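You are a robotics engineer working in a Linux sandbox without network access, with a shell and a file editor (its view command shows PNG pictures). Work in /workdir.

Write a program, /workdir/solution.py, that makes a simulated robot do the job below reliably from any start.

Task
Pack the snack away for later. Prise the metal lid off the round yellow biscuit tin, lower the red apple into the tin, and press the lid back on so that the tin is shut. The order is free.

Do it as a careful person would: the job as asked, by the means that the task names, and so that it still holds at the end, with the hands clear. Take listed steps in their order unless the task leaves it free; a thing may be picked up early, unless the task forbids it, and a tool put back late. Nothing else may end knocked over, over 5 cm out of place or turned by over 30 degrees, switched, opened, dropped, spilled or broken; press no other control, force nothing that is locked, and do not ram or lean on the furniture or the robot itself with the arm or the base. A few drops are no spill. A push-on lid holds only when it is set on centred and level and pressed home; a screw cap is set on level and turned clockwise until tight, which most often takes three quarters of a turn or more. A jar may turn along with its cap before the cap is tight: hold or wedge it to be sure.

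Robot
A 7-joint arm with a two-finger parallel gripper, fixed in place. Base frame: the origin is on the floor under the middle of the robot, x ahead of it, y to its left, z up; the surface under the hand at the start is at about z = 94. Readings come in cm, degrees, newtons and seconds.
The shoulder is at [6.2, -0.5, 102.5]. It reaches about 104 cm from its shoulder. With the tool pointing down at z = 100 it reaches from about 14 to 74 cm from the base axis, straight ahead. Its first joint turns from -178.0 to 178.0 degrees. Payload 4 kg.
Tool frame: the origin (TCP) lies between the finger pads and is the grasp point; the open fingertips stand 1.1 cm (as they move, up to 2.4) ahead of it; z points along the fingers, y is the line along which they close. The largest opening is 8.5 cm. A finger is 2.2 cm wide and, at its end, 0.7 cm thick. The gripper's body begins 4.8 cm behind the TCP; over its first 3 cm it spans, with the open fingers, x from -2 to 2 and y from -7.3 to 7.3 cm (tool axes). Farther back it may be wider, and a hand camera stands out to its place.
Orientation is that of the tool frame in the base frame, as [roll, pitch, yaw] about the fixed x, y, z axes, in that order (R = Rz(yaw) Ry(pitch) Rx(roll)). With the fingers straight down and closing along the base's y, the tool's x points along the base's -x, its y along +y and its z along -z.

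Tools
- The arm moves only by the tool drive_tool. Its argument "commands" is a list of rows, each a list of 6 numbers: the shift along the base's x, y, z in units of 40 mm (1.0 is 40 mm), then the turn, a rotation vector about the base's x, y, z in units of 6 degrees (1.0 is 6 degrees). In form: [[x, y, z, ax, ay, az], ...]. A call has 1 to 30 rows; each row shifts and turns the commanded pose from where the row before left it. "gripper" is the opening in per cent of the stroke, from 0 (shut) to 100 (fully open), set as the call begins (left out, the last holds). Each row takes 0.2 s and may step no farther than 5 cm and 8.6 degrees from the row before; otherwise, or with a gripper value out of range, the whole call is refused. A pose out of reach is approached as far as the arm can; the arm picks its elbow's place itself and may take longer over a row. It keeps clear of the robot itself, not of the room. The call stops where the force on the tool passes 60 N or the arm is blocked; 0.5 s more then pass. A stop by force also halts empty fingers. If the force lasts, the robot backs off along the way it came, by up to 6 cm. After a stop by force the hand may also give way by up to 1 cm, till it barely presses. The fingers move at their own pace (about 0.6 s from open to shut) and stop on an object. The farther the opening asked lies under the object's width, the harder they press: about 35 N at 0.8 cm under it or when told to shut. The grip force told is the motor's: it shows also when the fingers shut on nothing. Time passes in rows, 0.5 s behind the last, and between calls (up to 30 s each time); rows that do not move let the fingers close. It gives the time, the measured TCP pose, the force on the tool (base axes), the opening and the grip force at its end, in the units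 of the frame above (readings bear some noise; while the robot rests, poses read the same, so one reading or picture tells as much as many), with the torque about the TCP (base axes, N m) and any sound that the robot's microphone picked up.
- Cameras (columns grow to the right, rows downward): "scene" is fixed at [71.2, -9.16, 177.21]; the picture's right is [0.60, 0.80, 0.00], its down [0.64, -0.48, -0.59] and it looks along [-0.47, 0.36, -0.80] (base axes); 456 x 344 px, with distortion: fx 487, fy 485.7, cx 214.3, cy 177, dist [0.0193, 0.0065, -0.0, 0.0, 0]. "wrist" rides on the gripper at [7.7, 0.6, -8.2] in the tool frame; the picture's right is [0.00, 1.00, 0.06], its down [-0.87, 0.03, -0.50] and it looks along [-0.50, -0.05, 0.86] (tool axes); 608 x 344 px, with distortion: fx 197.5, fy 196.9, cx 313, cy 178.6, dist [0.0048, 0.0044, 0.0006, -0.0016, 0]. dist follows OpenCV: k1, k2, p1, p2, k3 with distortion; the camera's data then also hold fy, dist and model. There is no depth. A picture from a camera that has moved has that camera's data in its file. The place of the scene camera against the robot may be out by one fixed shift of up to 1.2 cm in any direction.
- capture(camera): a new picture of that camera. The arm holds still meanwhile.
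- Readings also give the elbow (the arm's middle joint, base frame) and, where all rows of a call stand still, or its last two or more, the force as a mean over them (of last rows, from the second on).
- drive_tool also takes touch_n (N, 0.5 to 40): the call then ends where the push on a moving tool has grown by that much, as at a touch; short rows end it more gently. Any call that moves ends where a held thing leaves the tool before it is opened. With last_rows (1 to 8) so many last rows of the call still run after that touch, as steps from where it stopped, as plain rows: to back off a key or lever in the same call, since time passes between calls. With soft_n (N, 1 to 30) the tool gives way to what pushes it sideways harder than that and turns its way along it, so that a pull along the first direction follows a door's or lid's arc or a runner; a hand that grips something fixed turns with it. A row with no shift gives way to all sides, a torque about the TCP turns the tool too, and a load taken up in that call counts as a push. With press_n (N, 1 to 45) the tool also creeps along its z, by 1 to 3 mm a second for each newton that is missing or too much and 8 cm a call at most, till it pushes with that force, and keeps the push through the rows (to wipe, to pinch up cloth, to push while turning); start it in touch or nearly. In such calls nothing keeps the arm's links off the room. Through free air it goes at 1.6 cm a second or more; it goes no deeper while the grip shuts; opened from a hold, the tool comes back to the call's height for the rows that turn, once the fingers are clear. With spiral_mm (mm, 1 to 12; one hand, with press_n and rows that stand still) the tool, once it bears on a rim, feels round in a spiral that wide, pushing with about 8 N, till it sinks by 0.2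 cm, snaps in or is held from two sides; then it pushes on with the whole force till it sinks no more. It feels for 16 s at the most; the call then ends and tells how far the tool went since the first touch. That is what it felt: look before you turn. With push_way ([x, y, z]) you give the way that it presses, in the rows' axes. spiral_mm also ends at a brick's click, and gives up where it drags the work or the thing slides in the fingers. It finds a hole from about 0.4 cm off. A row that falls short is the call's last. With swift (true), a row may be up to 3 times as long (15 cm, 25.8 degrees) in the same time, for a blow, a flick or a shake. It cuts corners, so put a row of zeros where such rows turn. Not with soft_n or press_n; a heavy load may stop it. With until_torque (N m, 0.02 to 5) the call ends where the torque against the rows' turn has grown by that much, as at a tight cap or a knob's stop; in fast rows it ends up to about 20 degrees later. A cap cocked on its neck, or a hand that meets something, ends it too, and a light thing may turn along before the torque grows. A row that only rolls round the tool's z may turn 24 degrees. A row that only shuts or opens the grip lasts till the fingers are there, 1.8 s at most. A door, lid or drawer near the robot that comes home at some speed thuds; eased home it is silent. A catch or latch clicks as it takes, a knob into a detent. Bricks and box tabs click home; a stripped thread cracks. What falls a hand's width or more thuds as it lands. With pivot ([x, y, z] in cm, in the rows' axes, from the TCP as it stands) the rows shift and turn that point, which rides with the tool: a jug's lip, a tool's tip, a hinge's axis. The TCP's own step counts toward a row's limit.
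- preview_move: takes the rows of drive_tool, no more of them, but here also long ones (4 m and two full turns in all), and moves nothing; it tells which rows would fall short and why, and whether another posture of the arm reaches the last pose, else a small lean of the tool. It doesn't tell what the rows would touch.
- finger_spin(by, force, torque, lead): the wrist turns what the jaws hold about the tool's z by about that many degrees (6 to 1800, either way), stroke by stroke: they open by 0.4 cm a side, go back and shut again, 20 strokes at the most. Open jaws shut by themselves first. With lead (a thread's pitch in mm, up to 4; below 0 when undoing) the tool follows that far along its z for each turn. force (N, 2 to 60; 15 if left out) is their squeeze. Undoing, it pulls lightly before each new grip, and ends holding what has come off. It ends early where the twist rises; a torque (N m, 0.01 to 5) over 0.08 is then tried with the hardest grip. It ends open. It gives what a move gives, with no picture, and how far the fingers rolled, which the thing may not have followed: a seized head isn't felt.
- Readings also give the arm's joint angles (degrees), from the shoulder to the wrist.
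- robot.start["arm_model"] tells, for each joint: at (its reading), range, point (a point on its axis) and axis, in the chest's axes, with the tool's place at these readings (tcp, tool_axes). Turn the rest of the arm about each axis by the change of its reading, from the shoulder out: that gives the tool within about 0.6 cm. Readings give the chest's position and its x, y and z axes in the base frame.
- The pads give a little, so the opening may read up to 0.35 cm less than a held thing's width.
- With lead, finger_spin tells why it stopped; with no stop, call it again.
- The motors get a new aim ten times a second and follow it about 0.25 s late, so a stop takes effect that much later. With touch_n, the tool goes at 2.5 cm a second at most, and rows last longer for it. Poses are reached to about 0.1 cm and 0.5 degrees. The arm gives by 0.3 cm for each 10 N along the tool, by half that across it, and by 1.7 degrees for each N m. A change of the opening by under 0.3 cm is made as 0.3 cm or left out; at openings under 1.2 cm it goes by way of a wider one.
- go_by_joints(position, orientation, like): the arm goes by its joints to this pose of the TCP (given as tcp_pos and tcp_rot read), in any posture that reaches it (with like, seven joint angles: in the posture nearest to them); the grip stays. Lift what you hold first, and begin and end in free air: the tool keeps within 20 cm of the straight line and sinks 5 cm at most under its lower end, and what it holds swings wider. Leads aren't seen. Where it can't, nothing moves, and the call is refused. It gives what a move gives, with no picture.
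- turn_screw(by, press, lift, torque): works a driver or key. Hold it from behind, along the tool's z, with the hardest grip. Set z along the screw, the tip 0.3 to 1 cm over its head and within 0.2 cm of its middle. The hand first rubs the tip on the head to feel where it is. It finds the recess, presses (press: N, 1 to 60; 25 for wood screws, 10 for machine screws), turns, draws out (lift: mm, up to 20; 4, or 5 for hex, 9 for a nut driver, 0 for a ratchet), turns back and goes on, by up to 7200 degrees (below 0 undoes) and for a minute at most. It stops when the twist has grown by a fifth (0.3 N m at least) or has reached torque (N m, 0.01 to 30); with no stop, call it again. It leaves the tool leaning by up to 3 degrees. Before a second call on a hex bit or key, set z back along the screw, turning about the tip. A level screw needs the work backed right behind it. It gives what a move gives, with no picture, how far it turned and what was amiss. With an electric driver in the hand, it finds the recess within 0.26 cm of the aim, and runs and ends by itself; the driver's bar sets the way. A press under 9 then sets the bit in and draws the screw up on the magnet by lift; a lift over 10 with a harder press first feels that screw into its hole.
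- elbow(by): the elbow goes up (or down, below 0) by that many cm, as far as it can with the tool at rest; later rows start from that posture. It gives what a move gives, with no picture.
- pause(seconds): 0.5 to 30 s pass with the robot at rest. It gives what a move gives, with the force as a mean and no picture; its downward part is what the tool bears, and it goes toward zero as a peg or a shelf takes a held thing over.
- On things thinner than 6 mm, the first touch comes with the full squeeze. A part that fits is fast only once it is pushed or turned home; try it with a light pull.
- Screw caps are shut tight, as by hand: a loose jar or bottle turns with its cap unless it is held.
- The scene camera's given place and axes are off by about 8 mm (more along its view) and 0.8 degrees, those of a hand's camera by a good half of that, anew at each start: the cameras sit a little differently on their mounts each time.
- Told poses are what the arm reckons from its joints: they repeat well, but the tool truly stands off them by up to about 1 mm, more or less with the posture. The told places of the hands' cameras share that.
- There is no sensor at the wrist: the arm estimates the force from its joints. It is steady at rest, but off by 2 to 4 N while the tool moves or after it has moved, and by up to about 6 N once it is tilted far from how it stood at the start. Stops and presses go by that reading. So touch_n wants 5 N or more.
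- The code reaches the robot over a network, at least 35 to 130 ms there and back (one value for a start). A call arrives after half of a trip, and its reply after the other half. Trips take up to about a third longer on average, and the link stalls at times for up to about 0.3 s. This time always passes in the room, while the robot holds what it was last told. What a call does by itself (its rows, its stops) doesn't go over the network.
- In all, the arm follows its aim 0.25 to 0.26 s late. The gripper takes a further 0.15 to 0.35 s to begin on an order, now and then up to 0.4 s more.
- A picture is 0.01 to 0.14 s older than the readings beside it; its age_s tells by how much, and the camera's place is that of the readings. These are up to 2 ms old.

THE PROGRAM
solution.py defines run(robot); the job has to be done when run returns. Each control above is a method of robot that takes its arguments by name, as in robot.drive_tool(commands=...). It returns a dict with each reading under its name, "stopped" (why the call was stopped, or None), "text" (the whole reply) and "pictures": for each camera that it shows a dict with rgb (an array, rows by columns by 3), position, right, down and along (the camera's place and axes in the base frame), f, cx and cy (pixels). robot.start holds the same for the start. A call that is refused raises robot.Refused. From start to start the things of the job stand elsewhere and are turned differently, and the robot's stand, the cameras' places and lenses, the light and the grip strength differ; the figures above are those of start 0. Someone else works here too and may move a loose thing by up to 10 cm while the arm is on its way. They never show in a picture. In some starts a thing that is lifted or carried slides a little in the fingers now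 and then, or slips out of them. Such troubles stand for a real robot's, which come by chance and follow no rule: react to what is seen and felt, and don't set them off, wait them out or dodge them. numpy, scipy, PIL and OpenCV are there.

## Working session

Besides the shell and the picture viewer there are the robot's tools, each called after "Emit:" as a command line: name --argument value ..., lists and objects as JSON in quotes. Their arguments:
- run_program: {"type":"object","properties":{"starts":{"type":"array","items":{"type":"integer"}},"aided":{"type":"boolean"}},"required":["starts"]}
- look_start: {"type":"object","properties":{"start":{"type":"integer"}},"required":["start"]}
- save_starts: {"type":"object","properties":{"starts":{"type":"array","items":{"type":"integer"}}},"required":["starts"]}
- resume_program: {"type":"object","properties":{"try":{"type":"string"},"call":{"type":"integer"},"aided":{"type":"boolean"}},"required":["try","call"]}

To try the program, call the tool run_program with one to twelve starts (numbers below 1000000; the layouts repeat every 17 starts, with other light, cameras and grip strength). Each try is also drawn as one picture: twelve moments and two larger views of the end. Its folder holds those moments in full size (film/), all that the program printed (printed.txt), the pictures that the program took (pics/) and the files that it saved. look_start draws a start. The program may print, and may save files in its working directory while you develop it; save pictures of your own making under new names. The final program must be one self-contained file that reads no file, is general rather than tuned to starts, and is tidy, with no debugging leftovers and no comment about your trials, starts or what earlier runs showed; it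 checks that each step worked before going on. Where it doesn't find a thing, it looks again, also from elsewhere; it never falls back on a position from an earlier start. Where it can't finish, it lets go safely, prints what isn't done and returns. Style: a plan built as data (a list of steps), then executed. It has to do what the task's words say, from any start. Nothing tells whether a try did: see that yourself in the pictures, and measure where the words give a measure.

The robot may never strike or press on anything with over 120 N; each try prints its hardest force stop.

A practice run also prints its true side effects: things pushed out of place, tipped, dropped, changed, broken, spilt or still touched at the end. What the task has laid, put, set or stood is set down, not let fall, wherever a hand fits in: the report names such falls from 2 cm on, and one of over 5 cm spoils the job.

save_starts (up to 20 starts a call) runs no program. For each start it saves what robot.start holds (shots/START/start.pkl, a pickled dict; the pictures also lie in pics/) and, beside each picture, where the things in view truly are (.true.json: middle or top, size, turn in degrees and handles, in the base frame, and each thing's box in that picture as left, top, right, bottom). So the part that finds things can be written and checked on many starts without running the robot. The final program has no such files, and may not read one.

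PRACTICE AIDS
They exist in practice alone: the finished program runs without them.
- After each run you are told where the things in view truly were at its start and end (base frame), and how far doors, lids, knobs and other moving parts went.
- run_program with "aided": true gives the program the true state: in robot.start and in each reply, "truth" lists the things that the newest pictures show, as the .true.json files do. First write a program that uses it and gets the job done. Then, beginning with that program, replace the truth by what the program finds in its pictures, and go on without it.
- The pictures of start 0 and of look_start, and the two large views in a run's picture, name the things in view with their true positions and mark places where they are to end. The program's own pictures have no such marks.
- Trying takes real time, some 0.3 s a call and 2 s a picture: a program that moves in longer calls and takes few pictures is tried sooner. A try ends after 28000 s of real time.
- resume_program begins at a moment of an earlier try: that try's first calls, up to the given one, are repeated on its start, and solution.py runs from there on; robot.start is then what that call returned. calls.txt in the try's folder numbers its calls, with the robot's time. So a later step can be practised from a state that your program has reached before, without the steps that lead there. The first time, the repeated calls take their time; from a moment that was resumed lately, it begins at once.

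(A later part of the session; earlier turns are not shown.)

```bash
cd /workdir && wc -l dev/core.py && cat dev/core.py
```

```text
822 dev/core.py
"""Open the biscuit tin, lower the apple into it and press the lid back on.

The job is the list PLAN at the end of this file. Every step checks its own result and
names the step to go back to if that check fails. Units are cm, degrees and newtons, in
the base frame unless a name says otherwise.
"""
from collections import Counter, namedtuple
from contextlib import suppress

import cv2
import numpy as np
from scipy import ndimage
from scipy.optimize import least_squares
from scipy.spatial.transform import Rotation

UP = np.array([0.0, 0.0, 1.0])

# Nominal shapes. Radii and heights are measured anew; these only guide the search.
COUNTER_Z = 94.0
LID_RADIUS = 9.95      # of the lid's upper edge, the circle by which the lid is placed
TIN_HEIGHT = 8.6       # from the counter to that edge, with the tin shut
SKIRT = 1.5            # from that edge down to the lid's foot
DOME = 0.36            # from that edge up to the lid's face beside the knob
KNOB_TOP = 1.9         # from that edge up to the top of the knob
RIM_INSET = 0.2        # the tin's rim lies this far inside that edge
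TIN_FLOOR = 0.4
APPLE_RADIUS = 3.6
CROCKERY_HEIGHT = 10.5

# The hand.
OPEN = 8.5
KNOB_OPENING = 4.0
TIP_AHEAD = 2.24       # fingertips ahead of the TCP at KNOB_OPENING
LID_TOUCH = DOME + TIP_AHEAD   # TCP over the lid's edge when the fingertips touch the lid
KNOB_GRIP = LID_TOUCH + 0.3    # the same when the knob is held
APPLE_GRIP = 3.3       # TCP over the counter when the apple is gripped
TOUCH_FORCE = 6
PRESS_FORCES = (25, 45)

# Places to look down from: distance from the arm's first axis, and bearing.
OVERVIEWS = [(34, 72), (32, 28), (44, 5)]
MORE_OVERVIEWS = [(44, 50), (36, 95), (24, 45), (36, -15)]
OVERVIEW_HEIGHT, OVERVIEW_LEAN = 135.0, 22.0

# The map of the counter around the robot.
CELL = 0.25
MAP = np.stack(np.meshgrid(np.arange(-20, 85, CELL), np.arange(-40, 80, CELL), indexing="ij"), -1)

Ring = namedtuple("Ring", "centre normal radius")
Ball = namedtuple("Ball", "centre radius")
Step = namedtuple("Step", "name action back_to")


class Failed(Exception):
    """A step did not have the result that it should."""


def require(condition, trouble):
    if not condition:
        raise Failed(trouble)


# ---------------------------------------------------------------- geometry

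def unit(vectors):
    return vectors / (np.linalg.norm(vectors, axis=-1, keepdims=True) + 1e-12)


def at_height(points, z):
    """The points with their x and y, at height z."""
    flat = np.asarray(points, float)[..., :2]
    return np.concatenate([flat, np.full(flat.shape[:-1] + (1,), z)], -1)


def apart(a, b):
    """Distance as seen from above."""
    return np.linalg.norm(np.asarray(a)[..., :2] - np.asarray(b)[..., :2], axis=-1)


def tilt_of(normal):
    return np.degrees(np.arccos(np.clip(normal[..., 2], -1, 1)))


def tipping(normal):
    """The shortest turn that takes the vertical to the normal."""
    return Rotation.from_rotvec(unit(np.cross(UP, normal)) * tilt_of(normal), degrees=True)


def hand_down(heading, lean=0.0):
    """Fingers down, the camera on the side of the heading, the fingers leaning that way."""
    return Rotation.from_euler("xyz", [180, -lean, heading], degrees=True)


def spokes(normals, count):
    """Unit vectors all round each normal."""
    first = unit(np.cross([0.0, 1.0, 0.0], normals))
    second = np.cross(normals, first)
    angles = np.linspace(0, 2 * np.pi, count, endpoint=False)[:, None]
    return first[..., None, :] * np.cos(angles) + second[..., None, :] * np.sin(angles)


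# ---------------------------------------------------------------- pictures

def sample(image, pixels):
    """The image at the (column, row) pixels; NaN outside it."""
    return ndimage.map_coordinates(image, [pixels[..., 1], pixels[..., 0]], order=1, cval=np.nan)


class View:
    """A picture and its camera. A wrist picture also has the hand's pose and opening."""

    def __init__(self, picture, tcp=None, tool=Rotation.identity(), opening=None, mount=np.zeros(6)):
        self.rgb = np.asarray(picture["rgb"], np.float32)
        self.focal = np.array([picture["f"], picture.get("fy", picture["f"])], float)
        self.middle = np.array([picture["cx"], picture["cy"]], float)
        self.dist = np.asarray(picture.get("dist", np.zeros(5)), float)
        self.told_eye = np.asarray(picture["position"], float)
        self.told_axes = np.array([picture["right"], picture["down"], picture["along"]], float)
        self.tcp, self.tool = tcp, tool
        self.remount(mount)
        self.hidden = np.zeros(self.rgb.shape[:2], bool) if tcp is None else self.hand_mask(opening)

        red, green, blue = np.moveaxis(np.where(self.hidden[..., None], np.nan, self.rgb), 2, 0)
        self.yellow = (red + green - 2 * blue) / (red + green + 24)
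        self.red = (red - green) / (red + green + 15)
        self.dusky = -0.5 * np.log(blue + 25)

    def remount(self, mount):
        """Correct the camera's told pose by a shift and a turn in the tool's axes."""
        self.eye = self.told_eye + self.tool.apply(mount[:3])
        self.axes = Rotation.from_rotvec(self.tool.apply(mount[3:]), degrees=True).apply(self.told_axes)

    def distorted(self, ideal):
        k1, k2, p1, p2, k3 = self.dist
        x, y = ideal[..., 0], ideal[..., 1]
        r2 = x * x + y * y
        gain = 1 + r2 * (k1 + r2 * (k2 + r2 * k3))
        return np.stack([x * gain + 2 * p1 * x * y + p2 * (r2 + 2 * x * x),
                         y * gain + 2 * p2 * x * y + p1 * (r2 + 2 * y * y)], -1)

    def project(self, points):
        """Pixels of the points; far outside the picture for those that the lens can't see."""
        local = (points - self.eye) @ self.axes.T
        ideal = local[..., :2] / np.maximum(local[..., 2:], 1e-2)
        field = 1.25 * np.linalg.norm(self.middle / self.focal)
        in_field = np.linalg.norm(ideal, axis=-1, keepdims=True) < field
        return np.where(in_field, self.distorted(ideal) * self.focal + self.middle, -1e3)

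    def rays(self, pixels):
        seen = (np.asarray(pixels, float) - self.middle) / self.focal
        ideal = seen
        for _ in range(8):
            ideal = np.clip(ideal + seen - self.distorted(ideal), -2, 2)
        return unit(at_height(ideal, 1.0) @ self.axes)

    def hand_mask(self, opening):
        """Where the fingers and the gripper's body fill the picture."""
        rows, columns = self.rgb.shape[:2]
        pixels = np.stack(np.meshgrid(np.arange(1.5, columns, 4), np.arange(1.5, rows, 4)), -1)
        rays = self.rays(pixels) @ self.tool.as_matrix() + 1e-9
        eye = self.tool.inv().apply(self.eye - self.tcp)
        pad, tip = opening / 2, 2.4 - 1.3 * (opening / OPEN) ** 2.5
        boxes = [((0, pad + 0.55, tip - 2.2), (1.45, 0.9, 2.55)), ((0, 2, -7), (2.4, 2.2, 2.3))]
        boxes += [(link, (2.1, 0.9, 0.8)) for link in np.linspace((0, pad + 0.9, tip - 4.4), (0, 1.3, -6.5), 4)]
        boxes += [(link, (1.7, 1.0, 1.0)) for link in np.linspace((0, pad + 2.2, tip - 4.6), (0, 6.6, -8.0), 7)]
        mask = np.zeros(rays.shape[:2], np.uint8)
        for middle, half in boxes:
            for side in (1, -1):
                offset = np.multiply(middle, (1, side, 1)) - eye
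                a, b = (offset - half) / rays, (offset + half) / rays
                mask |= np.minimum(a, b).max(-1) < np.maximum(a, b).min(-1)
        return cv2.resize(mask, (columns, rows), interpolation=cv2.INTER_NEAREST) > 0

    def on_map(self, image, z):
        """The image as it would lie on the map at height z."""
        return sample(image, self.project(at_height(MAP, z)))


def ring_contrast(view, image, centres, normals, radius):
    """For each circle, the share of it along which the image is higher inside than outside."""
    out = spokes(normals, 48)
    inside, outside = (sample(image, view.project(centres[..., None, :] + (radius + margin) * out))
                       for margin in (-0.6, 0.6))
    return np.nan_to_num(np.clip((inside - outside) / 0.15, -1, 1)).mean(-1)


def ring_edges(view, image, ring, reach):
    """Pixels where the image falls most steeply across the ring, within reach of it."""
    out = spokes(ring.normal, 180)
    points = ring.centre + ring.radius * out
    outline = ((view.eye - points) * out).sum(-1) < 0    # elsewhere the side wall shows
    pixels = view.project(points)
    along = unit(view.project(points + 0.1 * np.cross(ring.normal, out)) - pixels)
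    across = along[:, ::-1] * [-1, 1]
    span = max(3.0, reach * view.focal[0] / np.linalg.norm(ring.centre - view.eye))
    offsets = np.arange(-span - 3, span + 3.1, 0.25)
    lines = pixels[:, None] + offsets[:, None] * across[:, None]
    profiles = np.mean([sample(image, lines + k * along[:, None]) for k in (-1.5, -0.5, 0.5, 1.5)], 0)
    fall = -14 * ndimage.gaussian_filter1d(profiles, 4, axis=1, order=1, mode="nearest", truncate=2.5)
    peak = np.nan_to_num(fall[:, 12:-12]).argmax(1) + 12
    before, top, after = (fall[np.arange(len(fall)), peak + k] for k in (-1, 0, 1))
    offset = offsets[peak] + 0.125 * (before - after) / np.minimum(before - 2 * top + after, -1e-9)
    found = outline & (top > 0.07) & (top >= before) & (top >= after)
    return (pixels + offset[:, None] * across)[found]


def ring_misses(view, pixels, ring):
    """By about how many pixels each of these lies outside the ring."""
    rays = view.rays(pixels)
    depth = ((ring.centre - view.eye) @ ring.normal) / np.minimum(rays @ ring.normal, -1e-2)
    radii = np.linalg.norm(view.eye + rays * depth[:, None] - ring.centre, axis=1)
    return (radii - ring.radius) * view.focal[0] / np.maximum(depth, 1.0)


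def fit_ring(view, image, guess, may_tilt=False, least_share=0.3):
    """The ring of the guess's radius that the picture shows near it, or None."""
    def moved(x):
        return Ring(guess.centre + x[:3], unit(guess.normal + may_tilt * np.r_[x[3:], 0]), guess.radius)

    x = np.zeros(5)
    for reach in (1.0, 0.4, 0.15):
        edges = ring_edges(view, image, moved(x), reach)
        if len(edges) < 20:
            return None
        x = least_squares(lambda x: np.r_[ring_misses(view, edges, moved(x)), 0.2 * x[:3], 3 * x[3:]],
                          x, loss="soft_l1" if reach > 0.5 else "cauchy", f_scale=0.5).x
    share = np.sum(abs(ring_misses(view, edges, moved(x))) < 1.0) / 180
    return moved(x) if share >= least_share else None


def fit_lid(view, guess):
    """The lid near the guess, taken as level unless it is clearly tilted; or None."""
    lid = fit_ring(view, view.yellow, guess, may_tilt=True)
    if lid is None:
        return None
    level = fit_ring(view, view.yellow, lid._replace(normal=UP))
    if level is None:
        return lid
    misfit = np.percentile(abs(ring_misses(view, ring_edges(view, view.yellow, lid, 0.15), level)), 75)
    return level if misfit < 0.4 or tilt_of(lid.normal) < 2.5 else lid


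def lid_under(view, knobs, radius):
    """The lid, level or leaning, whose knob is at one of these places; or None."""
    normals = np.vstack([UP] + [unit(UP + slope * spokes(UP, 12)) for slope in (0.1, 0.2, 0.3, 0.42, 0.55)])
    centres = knobs.reshape(-1, 1, 3) - KNOB_TOP * normals
    score = ring_contrast(view, view.yellow, centres, normals, radius) - 0.003 * tilt_of(normals)
    place, lean = np.unravel_index(score.argmax(), score.shape)
    return fit_lid(view, Ring(centres[place, lean], normals[lean], radius))


def find_lid(view, counter, radius):
    """The lid, as a yellow disc round a knob that is not yellow; or None."""
    yellow = cv2.GaussianBlur(view.on_map(view.yellow, counter + 7), (0, 0), 0.35 / CELL)
    size = round(2.6 / CELL)
    hoop = cv2.circle(np.zeros((2 * size + 1,) * 2, np.uint8), (size, size), size, 1)
    hole = np.nan_to_num(cv2.erode(np.nan_to_num(yellow), hoop) - yellow)
    peaks = (hole > 0.08) & (hole == ndimage.maximum_filter(hole, size))
    knobs = at_height(MAP[peaks][np.argsort(-hole[peaks])[:6]], counter + 7)
    if not len(knobs):
        return None
    heights = counter + np.arange(2.0, 13.5, 0.5)
    stretch = (heights - view.eye[2]) / (counter + 7 - view.eye[2])
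    return lid_under(view, view.eye + (knobs - view.eye)[:, None] * stretch[:, None], radius)


def find_rim(view, last, least_share=0.4):
    """The open tin's rim, within a hand's length of where it last was; or None."""
    steps = np.arange(-14, 14.1, 0.4)
    centres = last.centre + at_height(np.stack(np.meshgrid(steps, steps), -1).reshape(-1, 2), 0.0)
    best = centres[ring_contrast(view, view.dusky, centres, UP, last.radius).argmax()]
    rim = fit_ring(view, view.dusky, last._replace(centre=best), least_share=least_share)
    if rim is None or abs(rim.centre[2] - last.centre[2]) > 1.2:
        return None
    stretch = (last.centre[2] - view.eye[2]) / (rim.centre[2] - view.eye[2])
    return rim._replace(centre=view.eye + (rim.centre - view.eye) * stretch)


def find_apple(view, counter):
    """The roundest red blob of an apple's size, taken to lie on the counter; or None."""
    red = cv2.GaussianBlur(np.nan_to_num(view.red - np.nanmedian(view.red)), (0, 0), 1.0)
    cut_off = ndimage.binary_dilation(view.hidden, iterations=4, border_value=True)
    best, best_share = None, 0.5
    for level in (0.2, 0.3):
        for contour in cv2.findContours(np.uint8(red > level), cv2.RETR_EXTERNAL, cv2.CHAIN_APPROX_NONE)[0]:
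            pixels = contour[:, 0][~cut_off[contour[:, 0, 1], contour[:, 0, 0]]]
            if len(pixels) < 40:
                continue
            rays = view.rays(pixels)

            def misses(cone):
                return np.arccos(np.clip(rays @ unit(cone[:3]), -1, 1)) - cone[3]

            axis = unit(rays.mean(0))
            width = np.median(misses(np.r_[axis, 0]))
            cone = least_squares(misses, np.r_[axis, width], loss="cauchy", f_scale=0.04 * width).x
            axis = unit(cone[:3])
            distance = (counter + APPLE_RADIUS - view.eye[2]) / min(axis[2], -1e-2)
            ball = Ball(view.eye + distance * axis, distance * np.sin(cone[3]))
            on_outline = rays[abs(misses(cone)) < 0.08 * cone[3]]
            share = len(set((on_outline @ spokes(axis, 24).T).argmax(1))) / 24
            if abs(ball.radius / APPLE_RADIUS - 1) < 0.2 and share > best_share:
                best, best_share = ball, share + 0.1
    return best


def bare_counter(view, counter):
    """The map cells that this picture shows as wide, smooth counter."""
    shade = np.log(view.rgb + 25)
    detail = np.linalg.norm(cv2.GaussianBlur(shade, (0, 0), 1.2) - cv2.GaussianBlur(shade, (0, 0), 2.4), axis=2)
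    smooth = (detail < max(0.019, 5 * np.percentile(detail, 30))) & ~view.hidden
    light = cv2.GaussianBlur(view.rgb.max(2), (0, 0), 1.2)
    smooth &= light > 0.55 * np.median(light[smooth])
    smooth = np.pad((view.on_map(smooth.astype(np.float32), counter) > 0.9)[1:-1, 1:-1], 1)
    wide = ndimage.distance_transform_edt(smooth) * CELL > 5
    return (ndimage.distance_transform_edt(~wide) * CELL <= 5) & smooth
< truncated lines 319-503 >
...      self.lid = self.rim = self.apple = None
        self.shut_z = None        # height of the lid's edge on the shut tin
        self.apple_packed = False

    @property
    def clear_z(self):
        """A TCP height at which the hand and its load pass over the tin and the crockery."""
        return self.counter + CROCKERY_HEIGHT + 7.5

    def in_tin(self, apple):
        return apple is not None and apart(apple.centre, self.rim.centre) < self.rim.radius - 1

    # -------- looking

    def overview(self, distance, bearing):
        place = self.arm.shoulder + hand_down(bearing).apply([distance, 0, 0])
        self.arm.travel(at_height(place, OVERVIEW_HEIGHT), hand_down(bearing, OVERVIEW_LEAN), self.clear_z)
        return self.arm.look()

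    def search(self, name, finder):
        for pose in OVERVIEWS + MORE_OVERVIEWS:
            found = finder(self.overview(*pose))
            if found:
                return found
        raise Failed(f"the {name} is nowhere to be seen")

    def hover(self, name, finder, last, height):
        """Follow a thing until it is seen right under the hand, from this height over it."""
        for _ in range(5):
            self.arm.travel(last.centre + height * UP, self.arm.facing(last.centre), self.clear_z)
            found = finder(self.arm.look())
            if found and apart(found.centre, last.centre) < 1.5:
                return found
            last = found or self.search(name, finder)
        raise Failed(f"the {name} is not where it was seen")

    def hover_over_lid(self):
        self.lid = self.hover("lid", lambda view: find_lid(view, self.counter, self.lid.radius), self.lid, 16)

    def hover_over_tin(self):
        self.rim = self.hover("tin", lambda view: find_rim(view, self.rim), self.rim, 15)

    def hover_over_apple(self):
        self.apple = self.hover("apple", lambda view: find_apple(view, self.counter), self.apple, 20)

    def held_lid(self):
        """The lid as it now sits in the fingers."""
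        view, back = self.arm.look(), self.arm.rotation.apply(-UP)
        knob = self.arm.position - (KNOB_GRIP - KNOB_TOP) * back
        lid = lid_under(view, knob + np.arange(-1.2, 0.5, 0.4)[:, None] * back, self.lid.radius)
        require(lid and np.linalg.norm(lid.centre - knob) < 4, "the lid is not seen in the hand")
        return lid

    # -------- choosing

    def parking_spot(self):
        """The middle of a patch of bare counter that takes the lid, in easy reach."""
        free = self.bare & (apart(MAP, self.rim.centre) > self.lid.radius)
        if not self.apple_packed:
            free &= apart(MAP, self.apple.centre) > self.apple.radius + 1
        margin = ndimage.distance_transform_edt(free) * CELL - self.lid.radius
        distance = apart(MAP, self.arm.shoulder)
        usable = (margin > -0.5) & (distance > 23) & (distance < 58) & (abs(self.arm.bearing(MAP)) < 100)
        if not usable.any():
            return None
        merit = np.minimum(margin, 4) - 0.02 * apart(MAP, self.rim.centre) - 0.15 * np.maximum(distance - 50, 0)
        return MAP[usable][merit[usable].argmax()]

    def apple_grip(self):
        """The turn of the hand that keeps its fingers and its camera clear of other things."""
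        outline = [(x, y, 0) for x in (-2, 2) for y in (-7.5, -5.5, 5.5, 7.5)] + [(10, y, 0) for y in (-4, 0, 4)]

        def crowding(turn):
            points = self.apple.centre + self.arm.facing(self.apple.centre, turn).apply(outline)
            to_tin = apart(points, self.rim.centre) - self.rim.radius
            bare = sample(self.bare.astype(np.float32), ((points[:, :2] - MAP[0, 0]) / CELL)[:, ::-1])
            return np.sum(np.clip(3 - to_tin, 0, 4) ** 2) - 0.5 * np.nansum(bare) + abs(turn) / 100

        return self.arm.facing(self.apple.centre, min(range(-150, 151, 15), key=crowding))

    # -------- handling the lid

    def reach_knob(self):
        """Bring the open fingers down on both sides of the knob."""
        arm = self.arm
        self.hover_over_lid()
        arm.set_opening(KNOB_OPENING)
        rotation = tipping(self.lid.normal) * arm.facing(self.lid.centre)
        arm.move(self.lid.centre + (KNOB_GRIP + 3.5) * self.lid.normal, rotation)
        lid = fit_lid(arm.look(), self.lid)
        require(lid and apart(lid.centre, self.lid.centre) < 1.0, "the lid has moved")
        self.lid = lid
        arm.move(lid.centre + (KNOB_GRIP + 2.5) * lid.normal, tipping(lid.normal) * arm.facing(lid.centre))
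        if tilt_of(lid.normal) > 1:
            arm.feel(lid.centre + KNOB_GRIP * lid.normal, 1.5)
        else:
            require(arm.land(lid.centre + LID_TOUCH * UP) < 1.2, "the fingers did not get round the knob")

    def lid_rest(self, centre):
        """Level the held lid over the place; gives the TCP position that lays it there."""
        lid = self.held_lid()
        righting = tipping(lid.normal).inv()
        rest = centre + righting.apply(self.arm.position - lid.centre)
        self.arm.move(at_height(rest, self.arm.position[2] - 0.5), righting * self.arm.aim[1], speed=3)
        return rest

    # -------- steps

    def find_things(self):
        self.arm.set_opening(OPEN)
        self.overviews = [self.overview(*pose) for pose in OVERVIEWS]

        def find(name, finder):
            return next(filter(None, map(finder, reversed(self.overviews))), None) or self.search(name, finder)

        self.lid = find("tin", lambda view: find_lid(view, self.counter, LID_RADIUS))
        self.apple = find("apple", lambda view: find_apple(view, self.counter))

    def measure_tin(self):
        """Views of the lid from all sides, and a touch, also tell how the camera is mounted."""
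        arm = self.arm
        arm.set_opening(OPEN)
        self.hover_over_lid()
        centre = self.lid.centre
        views = [self.overview(min(apart(centre, arm.shoulder) - 5, 46), arm.bearing(centre))]
        for turn, height in ((-85, 13), (85, 9.5), (0, 16)):
            arm.travel(centre + height * UP, arm.facing(centre, turn), self.clear_z)
            views.append(arm.look())
        self.lid, arm.mount = calibrate(views, self.lid._replace(normal=UP))
        self.reach_knob()
        lid = fit_lid(arm.look(), self.lid)
        require(lid and apart(lid.centre, arm.position) < 0.6, "the tin has moved")

        self.shut_z = arm.position[2] - LID_TOUCH
        arm.mount[2] += self.lid.centre[2] - self.shut_z
        self.lid = lid._replace(centre=at_height(lid.centre, self.shut_z))
        self.rim = Ring(self.lid.centre - 0.1 * UP, UP, lid.radius - RIM_INSET)
        self.counter = self.shut_z - TIN_HEIGHT * lid.radius / LID_RADIUS
        for view in self.overviews:
            view.remount(arm.mount)
        self.bare = np.any([bare_counter(view, self.counter) for view in self.overviews], 0)

    def find_room(self):
        for pose in MORE_OVERVIEWS + OVERVIEWS:
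            if self.parking_spot() is not None:
                return
            self.bare |= bare_counter(self.overview(*pose), self.counter)
        raise Failed("there is no room for the lid on the counter")

    def take_lid(self):
        arm = self.arm
        if arm.held == "lid":
            return
        at_knob = np.linalg.norm(arm.position - self.lid.centre - LID_TOUCH * UP) < 0.3
        if not at_knob:
            self.reach_knob()
        if tilt_of(self.lid.normal) < 1:
            arm.move(at_height(self.lid.centre, arm.position[2] + KNOB_GRIP - LID_TOUCH))
        arm.grip("lid", 1.4, 3.0)

    def prise_lid(self):
        """Pull at the knob; if the lid sticks, push it home again and lever one side up."""
        arm = self.arm
        grip, rotation = arm.position, arm.aim[1]
        for angle in (0, 3, -3, 6, -6):
            if not arm.latched:
                break
            lever = Rotation.from_rotvec(rotation.apply([angle, 0, 0]), degrees=True)
            arm.move(grip + max(0.6, self.lid.radius * np.radians(abs(angle))) * UP, lever * rotation,
                     speed=6 if angle else 1.5)
            if arm.latched:
                arm.move(grip, rotation, speed=2)
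                arm.press(PRESS_FORCES[0])
        require(not arm.latched, "the lid sticks to the tin")
        arm.rise(self.shut_z + KNOB_GRIP + SKIRT + 1, speed=2.5)
        arm.rise(self.clear_z)
        self.held_lid()

    def park_lid(self):
        arm = self.arm
        spot = self.parking_spot()
        require(spot is not None, "there is no room for the lid on the counter")
        centre = at_height(spot, self.counter + SKIRT)
        arm.travel(at_height(spot, self.clear_z), arm.facing(spot), self.clear_z)
        if arm.land(self.lid_rest(centre)) > 0.9:
            self.bare &= apart(MAP, spot) > 3
            raise Failed("something lies under the lid")
        arm.set_opening(KNOB_OPENING)
        self.lid = self.lid._replace(centre=centre, normal=UP)
        arm.rise(self.clear_z)

    def take_apple(self):
        arm = self.arm
        if self.apple_packed or arm.held == "apple":
            return
        arm.set_opening(OPEN)
        self.hover_over_apple()
        if self.in_tin(self.apple):
            self.apple_packed = True
            return
        rotation = self.apple_grip()
        arm.travel(at_height(self.apple.centre, self.clear_z), rotation, self.clear_z)
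        arm.move(at_height(self.apple.centre, self.counter + CROCKERY_HEIGHT + 1.5))
        apple = find_apple(arm.look(), self.counter)
        require(apple and apart(apple.centre, self.apple.centre) < 1.5, "the apple has moved")
        self.apple = apple
        arm.move(apple.centre + (apple.radius + 2.5) * UP)
        require(not arm.feel(at_height(apple.centre, self.counter + APPLE_GRIP), 2.4),
                "the fingers did not get round the apple")
        arm.grip("apple", 1.6 * apple.radius, OPEN - 0.1)
        arm.rise(self.clear_z)

    def lower_apple(self):
        arm = self.arm
        if self.apple_packed:
            return
        self.hover_over_tin()
        arm.move(self.rim.centre + (APPLE_GRIP + 3.5) * UP)
        require(arm.land(at_height(self.rim.centre, self.counter + TIN_FLOOR + APPLE_GRIP)) < 2.8,
                "the apple did not reach the bottom of the tin")
        arm.set_opening(OPEN)
        self.apple = self.apple._replace(centre=at_height(self.rim.centre, self.apple.centre[2]))
        arm.rise(self.clear_z)

    def check_tin(self):
        self.arm.set_opening(OPEN)
        self.hover_over_tin()
        self.apple_packed = self.in_tin(find_apple(self.arm.view, self.counter + TIN_FLOOR))
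        require(self.apple_packed, "the apple is not seen in the tin")

    def seat_lid(self):
        arm = self.arm
        centre, rotation = at_height(self.rim.centre, self.shut_z), arm.facing(self.rim.centre)
        side = np.sign(rotation.inv().apply(arm.position - centre)[1]) or 1
        arm.travel(centre + rotation.apply([5, 13 * side, -11.5]), rotation, self.clear_z)
        rim = find_rim(arm.look(), self.rim, least_share=0.2)
        require(rim is None or apart(rim.centre, centre) < 1.5, "the tin has moved")
        arm.travel(at_height(centre, self.clear_z), rotation, self.clear_z)
        arm.move(centre + (KNOB_GRIP + SKIRT + 3) * UP)
        rest = self.lid_rest(centre)
        for _ in range(3):
            if arm.land(rest) < 0.5 or arm.latched:
                self.lid = self.lid._replace(centre=centre, normal=UP)
                return
            # The skirt has caught on the rim: ease the lid toward the side that stands high.
            lid = self.held_lid()
            if not 1 < tilt_of(lid.normal) < 8:
                break
            rest = rest - 0.3 * unit(at_height(lid.normal, 0.0))
            arm.move(at_height(rest, arm.position[2] + 0.25), speed=1)
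        raise Failed("the lid does not go over the rim")

    def press_lid(self):
        """Let go of the knob and press with the fingertips on both sides of it."""
        arm = self.arm
        arm.set_opening(KNOB_OPENING)
        require(arm.land(at_height(arm.position, self.shut_z + LID_TOUCH)) < 0.45, "the lid sits askew")
        for force in PRESS_FORCES:
            arm.press(force)
            if arm.latched:
                break
        proud = arm.position[2] - LID_TOUCH - self.shut_z
        arm.rise(self.clear_z)
        require(arm.latched and proud < 0.3, "the lid did not snap home")

    def check_shut(self):
        self.arm.set_opening(OPEN)
        self.hover_over_lid()
        level = tilt_of(self.lid.normal) < 3 and abs(self.lid.centre[2] - self.shut_z) < 0.5
        require(level and self.arm.latched, "the lid is not home")

    def let_go(self):
        """Put what is held back where it was taken from, and take the hand away."""
        arm = self.arm
        if arm.held:
            position, rotation = arm.held_from
            with suppress(Failed):
                arm.travel(at_height(position, self.clear_z), rotation, self.clear_z)
            with suppress(Failed):
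                arm.land(at_height(arm.position, self.counter + APPLE_GRIP + 1))
        with suppress(Failed):
            arm.set_opening(OPEN)
            arm.rise(self.clear_z)


PLAN = [
    Step("find the tin and the apple", Job.find_things, "find the tin and the apple"),
    Step("measure the tin", Job.measure_tin, "find the tin and the apple"),
    Step("find room for the lid", Job.find_room, "find room for the lid"),
    Step("grip the lid by its knob", Job.take_lid, "grip the lid by its knob"),
    Step("prise the lid off", Job.prise_lid, "grip the lid by its knob"),
    Step("set the lid down", Job.park_lid, "grip the lid by its knob"),
    Step("pick up the apple", Job.take_apple, "pick up the apple"),
    Step("lower the apple into the tin", Job.lower_apple, "pick up the apple"),
    Step("see that the apple is in the tin", Job.check_tin, "pick up the apple"),
    Step("pick up the lid", Job.take_lid, "pick up the lid"),
    Step("set the lid on the tin", Job.seat_lid, "grip the lid by its knob"),
    Step("press the lid home", Job.press_lid, "grip the lid by its knob"),
    Step("see that the tin is shut", Job.check_shut, "grip the lid by its knob"),
]
TRIES_PER_STEP = 5


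def run(robot):
    job, names, failures = Job(robot), [step.name for step in PLAN], Counter()
    index = 0
    while index < len(PLAN):
        step = PLAN[index]
        try:
            step.action(job)
            index += 1
        except Failed as trouble:
            print(f"Could not {step.name}: {trouble}.")
            failures[step.name] += 1
            if failures[step.name] == TRIES_PER_STEP:
                job.let_go()
                print("Not done: " + "; ".join(names[index:]) + ".")
                return
            with suppress(Failed):
                job.arm.rise(job.clear_z, speed=4)
            index = names.index(step.back_to)
    print("The apple is in the tin and the lid is pressed home.")
```

```bash
cd /workdir && cat dev/wrap.py && ls runs | tail -20 && cat dev/off.py dev/tags.py
```

```text
# ---- development logging
import pickle as _pk
np.set_printoptions(precision=2, suppress=True, linewidth=200)
def _log(*a):
    with open('log.txt','a') as f: print(*a,file=f)
class _Spy:
    def __init__(s,r): s.r=r; s.start=r.start; s.Refused=r.Refused; s.last=r.start; s.n=0; s.tag=''; s.k=0
    def __getattr__(s,name):
        def call(**kw):
            s.k+=1
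            try: r=getattr(s.r,name)(**kw)
            except s.Refused as e:
                _log('  REFUSED',name,kw if name!='drive_tool' else '',e); raise
            if name=='capture':
                s.n+=1; cam=kw['camera']
                _pk.dump(dict(tag=s.tag,pic=r['pictures'][cam],truth=r.get('truth'),last={k:v for k,v in s.last.items() if k!='pictures'}),open(f'cap{s.n:03d}_{cam}.pkl','wb'))
                _log('  CAP',s.n,cam,[(t['name'],t['centre'],t['tilt']) for t in r.get('truth') or [] if t['name'] in('lid','apple','biscuit tin')])
            else:
                s.last=r
                if name!='pause' or r.get('heard'):
                    _log(' ',name[:5],{k:v for k,v in kw.items() if k in('gripper','touch_n','press_n')} or '',r['clock'],r['tcp_pos'],r['tcp_rot'],'F',r['force'],'w',r['width'],r['finger_force'],'j3',r['joint angles'][2],(r['stopped'] or '')[:60],'HEARD '+str(r['heard']) if r.get('heard') else '',[ (k,str(v)[:150]) for k,v in r.items() if 'reach' in k or 'short' in k] or '')
            return r
        return call
def _traced(f):
    def g(*a,**k):
        r=f(*a,**k); _log('   ->',f.__name__,str(r).replace('array','').replace('np.float64','')); return r
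    return g
for _n in ('find_lid','find_rim','find_apple','calibrate'): globals()[_n]=_traced(globals()[_n])
for _n in ('held_lid','parking_spot'): setattr(Job,_n,_traced(getattr(Job,_n)))
Arm.land=_traced(Arm.land)
def _stepped(st):
    def g(job):
        _log('STEP',st.name); job.arm.robot.tag=st.name
        try: st.action(job)
        except Failed as e: _log('FAILED',e); raise
    return st._replace(action=g)
PLAN=[_stepped(s) for s in PLAN]
_run=run
def run(robot): _run(_Spy(robot))
005_start1
005_start11
005_start13
005_start4
005_start5
005_start6
005_start7
005_start8
006_start10
006_start11
006_start12
006_start14
006_start15
006_start16
006_start5
006_start8
006_start9
007_start11
007_start12
007_start5
import sys,glob,pickle,time; sys.path.insert(0,'dev')
from core import *
np.set_printoptions(precision=2,suppress=True,linewidth=200)
def load(run):
    out=[]
    for f in sorted(glob.glob(run+'/cap*.pkl')):
        d=pickle.load(open(f,'rb')); w='wrist' in f
        v=View(d['pic'],np.array(d['last']['tcp_pos']),Rotation.from_euler('xyz',d['last']['tcp_rot'],degrees=True),d['last']['width']) if w else View(d['pic'])
        v.truth={t['name']:t for t in d['truth'] or []}; v.wrist=w; v.file=f; v.tag=d.get('tag')
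        out.append(v)
    return out
if __name__=='__main__':
  for s in (8,10,14,9,15,16):
    V=load(f'runs/006_start{s}'); T=V[0].truth; z=T['biscuit tin']['foot_top_z'][0]
    print('==',s); t0=time.time()
    lid=find_lid(V[0],94,LID_RADIUS); print('t',time.time()-t0)
    lid,m=calibrate([V[2]]+V[3:6],lid._replace(normal=UP)); print('cal',lid.centre-at_height(T['lid']['centre'],z),round(lid.radius,2),m)
    m[2]+=lid.centre[2]-z-8.6
    for v in V:
        if v.wrist: v.remount(m)
        o=[]
        if v.wrist and v.tag in('survey','parked','shut') and 'lid' in v.truth:
            l=find_lid(v,z,lid.radius); t=v.truth['lid']
            o+=['lid',l and (l.centre-at_height(t['centre'],t['foot_top_z'][1]-1.9),round(float(tilt_of(l.normal)),1))]
        if v.wrist and v.tag in('gripped','regripped','beside','hover') and 'lid' in v.truth and s in(8,10,14,16):
            l=fit_ring(v,v.yellow,Ring(v.tcp-KNOB_GRIP*UP,UP,lid.radius),True); t=v.truth['lid']
            o+=['held',l and (l.centre-at_height(t['centre'],t['foot_top_z'][1]-1.9),np.degrees(v.tool.inv().apply(l.normal)[:2]))]
        if v.wrist and v.tag in('open','apple over','apple in','beside'):
            r=find_rim(v,Ring(at_height(lid.centre,z+8.5)+[3,2,0],UP,lid.radius-.2),0.25); t=v.truth.get('biscuit tin',T['biscuit tin'])
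            o+=['rim',r and (r.centre-t['centre'])[:2]]
        if v.tag in('survey','apple','apple in') or (v.tag=='open' and not v.wrist):
            b=find_apple(v,z); t=v.truth.get('apple')
            o+=['apple',b and ((b.centre-(t['centre'] if t else 0))[:2],round(float(b.radius),2))]
        if o and (s in (8,10,14) or v.tag not in('survey','parked')): print('  ',v.tag,'' if v.wrist else 'SCENE',str(o).replace('array','').replace("'",''))
import sys; sys.path.insert(0,'dev')
from vis import *
def sheet(items,cols,sc,out='dev/g.png'):
    ims=[]
    for im,t in items:
        im=cv2.resize(np.clip(im,0,255)[:,:,::-1].astype('u1'),None,fx=sc,fy=sc,interpolation=cv2.INTER_AREA if sc<1 else cv2.INTER_CUBIC); cv2.putText(im,t,(4,14),0,0.45,(0,255,0),1); ims.append(im)
    H=max(i.shape[0] for i in ims); W=max(i.shape[1] for i in ims)
    rows=-(-len(ims)//cols); G=np.zeros((rows*H,cols*W,3),np.uint8)
    for k,i in enumerate(ims): G[k//cols*H:k//cols*H+i.shape[0],k%cols*W:k%cols*W+i.shape[1]]=i
    cv2.imwrite(out,G)
if __name__=='__main__':
    V=load(sys.argv[1]); idx=[int(i) for i in sys.argv[2].split(',')]
    sheet([(V[i-1].rgb,f'{i} {V[i-1].tag}') for i in idx],4,0.72)
```

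```bash
cd /workdir && sed -n 317,506p dev/core.py
```

```text
def calibrate(views, lid):
    """The level lid and the camera's mounting error that together explain all the views."""
    def misses(x):
        ring = Ring(x[:3], UP, x[3])
        for view in views:
            view.remount(x[4:])
        return np.concatenate([ring_misses(view, pixels, ring) for view, pixels in zip(views, edges)])

    fits = [fit_ring(view, view.yellow, lid) or find_lid(view, lid.centre[2] - TIN_HEIGHT, lid.radius)
            for view in views]
    require(all(fits), "the lid went out of sight")
    edges = [ring_edges(view, view.yellow, fit, 0.15) for view, fit in zip(views, fits)]
    x = least_squares(lambda x: np.r_[misses(x), 2.5 * x[4:]], np.r_[lid.centre, lid.radius, np.zeros(6)],
                      loss="soft_l1", f_scale=0.3).x
    require(np.percentile(abs(misses(x)), 85) < 1.0 and abs(x[4:]).max() < 2.5,
            "the views of the lid don't agree")
    return Ring(x[:3], UP, x[3]), x[4:]


# ---------------------------------------------------------------- the arm

class Arm:
    """Moves, grips and pictures; it keeps track of what is held and of the lid's catch."""

    def __init__(self, robot):
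        self.robot = robot
        self.reading = robot.start
        self.aim = self.position, self.rotation
        self.mount = np.zeros(6)
        self.view = None          # the latest picture
        self.held = None          # name of the thing in the fingers
        self.held_width = None
        self.held_from = None     # the pose in which it was gripped
        self.latched = True       # the lid pops as it comes off and snaps as it goes home
        model = robot.start["arm_model"]
        joints = np.array([model["point"][1], model["point"][3], model["point"][5], model["tcp"]])
        self.links = np.linalg.norm(np.diff(joints, axis=0), axis=1)
        self.shoulder = at_height(model["point"][0], joints[0, 2]) + robot.start["chest position"]

    @property
    def position(self):
        return np.array(self.reading["tcp_pos"], float)

    @property
    def rotation(self):
        return Rotation.from_euler("xyz", self.reading["tcp_rot"], degrees=True)

    def bearing(self, points):
        offset = np.asarray(points)[..., :2] - self.shoulder[:2]
        return np.degrees(np.arctan2(offset[..., 1], offset[..., 0]))

    def facing(self, point, turn=0.0):
        """Fingers down at the point, with the camera on the side away from the robot."""
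        return hand_down(self.bearing(point) + turn)

    def posture(self, position, rotation):
        """Joint angles near those that reach the pose with the elbow upright."""
        upper, fore, hand = self.links
        side, _, fingers = rotation.as_matrix().T
        wrist = position - hand * fingers
        bearing = self.bearing(wrist)
        out, up = apart(wrist, self.shoulder), wrist[2] - self.shoulder[2]
        bend = np.arccos(np.clip((out ** 2 + up ** 2 - upper ** 2 - fore ** 2) / (2 * upper * fore), -1, 1))
        lift = np.arctan2(out, up) - np.arctan2(fore * np.sin(bend), upper + fore * np.cos(bend))
        pitch = np.arctan2(fingers[:2] @ unit((wrist - self.shoulder)[:2]), fingers[2]) % (2 * np.pi)
        roll = (np.degrees(np.arctan2(side[1], side[0])) - bearing + 180) % 360 - 180
        return np.r_[bearing, np.degrees([lift, 0, bend, 0, pitch - lift - bend]), roll]

    def within_reach(self, position, rotation):
        """The position, lowered as far as the elbow and the wrist need."""
        for drop in np.arange(0, 12, 0.5):
            joints = self.posture(position - drop * UP, rotation)
            if joints[3] > 14 and joints[5] < 114:
                return position - drop * UP
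        raise Failed("the place is out of reach")

    def call(self, control, **arguments):
        try:
            self.reading = getattr(self.robot, control)(**arguments)
        except self.robot.Refused as refusal:
            raise Failed(f"the robot refused a move ({refusal})") from None
        heard = str(self.reading.get("heard", ""))
        if "pop" in heard or "snap" in heard:
            self.latched = heard.rfind("snap") > heard.rfind("pop")
        if self.held and self.reading["width"] < 0.6 * self.held_width:
            lost, self.held = self.held, None
            raise Failed(f"the {lost} slipped out of the fingers")

    def drive(self, position, rotation, speed, **options):
        """Rows along a straight line at this many cm a second; tells whether they were stopped."""
        start, turned = self.aim
        if (np.linalg.norm(start - self.position) > 0.2
                or (turned * self.rotation.inv()).magnitude() > np.radians(1)):
            start, turned = self.position, self.rotation
        shift, turn = position - start, (rotation * turned.inv()).as_rotvec(degrees=True)
        count = int(max(np.linalg.norm(shift) / (0.2 * speed), np.linalg.norm(turn) / 7)) + 1
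        row = (np.r_[shift / 4, turn / 6] / count).tolist()
        self.aim = position, rotation
        for done in range(0, count, 30):
            self.call("drive_tool", commands=[row] * min(30, count - done), **options)
            if self.reading["stopped"]:
                return True
        return False

    def move(self, position, rotation=None, speed=12.0):
        """Go straight to the pose through free air."""
        rotation = self.aim[1] if rotation is None else rotation
        for _ in range(3):
            stopped = self.drive(position, rotation, speed)
            miss = np.linalg.norm(self.position - position)
            if stopped or miss < 0.2:
                break
        require(miss < 1.0, f"the hand did not get there ({self.reading['stopped'] or 'out of reach'})")

    def feel(self, position, speed):
        """Go toward the position; tells whether something was met twice at the same place."""
        met = None
        for _ in range(6):
            if not self.drive(position, self.aim[1], speed if met is None else 0.6, touch_n=TOUCH_FORCE):
                return False
            if met is not None and np.linalg.norm(self.position - met) < 0.2:
                break
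            met = self.position
        return True

    def land(self, rest):
        """Go down until something bears; tells how far above the rest position that was."""
        if self.position[2] < rest[2] + 1.5 or not self.feel(rest + 1.2 * UP, 2.4):
            require(self.feel(rest - 1.5 * UP, 0.6), "nothing was there to touch")
        return self.position[2] - rest[2]

    def rise(self, z, speed=8.0):
        if self.position[2] < z - 0.5:
            self.move(self.within_reach(at_height(self.position, z), self.aim[1]), speed=speed)

    def travel(self, position, rotation, clear_z):
        """Rise to clear_z and swing to the pose, or as high as it can be reached, elbow upright."""
        position = self.within_reach(position, rotation)
        self.rise(clear_z)
        try:
            self.call("go_by_joints", position=position.tolist(), like=self.posture(position, rotation).tolist(),
                      orientation=rotation.as_euler("xyz", degrees=True).tolist())
            self.aim = position, rotation
        except Failed as trouble:
            if "refused" not in str(trouble):
                raise
        if np.linalg.norm(self.position - position) > 0.3 or (rotation * self.rotation.inv()).magnitude() > 0.03:
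            self.move(position, rotation)

    def press(self, force):
        self.call("drive_tool", commands=[[0.0] * 6] * 8, press_n=force)

    def set_opening(self, opening):
        self.held = None
        if abs(self.reading["width"] - opening) > 0.2:
            self.call("drive_tool", commands=[[0.0] * 6] * 2, gripper=100 * opening / OPEN)

    def grip(self, name, narrowest, widest):
        self.set_opening(0.0)
        width = self.reading["width"]
        if not narrowest < width < widest:
            self.set_opening(min(OPEN, widest + 1.5))
            raise Failed(f"the fingers did not close on the {name}")
        self.held, self.held_width, self.held_from = name, width, (self.position, self.rotation)

    def look(self):
        self.call("pause", seconds=0.5)
        picture = self.robot.capture(camera="wrist")["pictures"]["wrist"]
        self.view = View(picture, self.position, self.rotation, self.reading["width"], self.mount)
        return self.view


# ---------------------------------------------------------------- the job

class Job:
    """What is known of the things, and the steps that act on them."""

    def __init__(self, robot):
        self.arm = Arm(robot)
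        self.counter = COUNTER_Z
        self.overviews = []
        self.bare = None          # map cells of empty counter
        self.lid = self.rim = self.apple = None
        self.shut_z = None        # height of the lid's edge on the shut tin
        self.apple_packed = False

    @property
    def clear_z(self):
```

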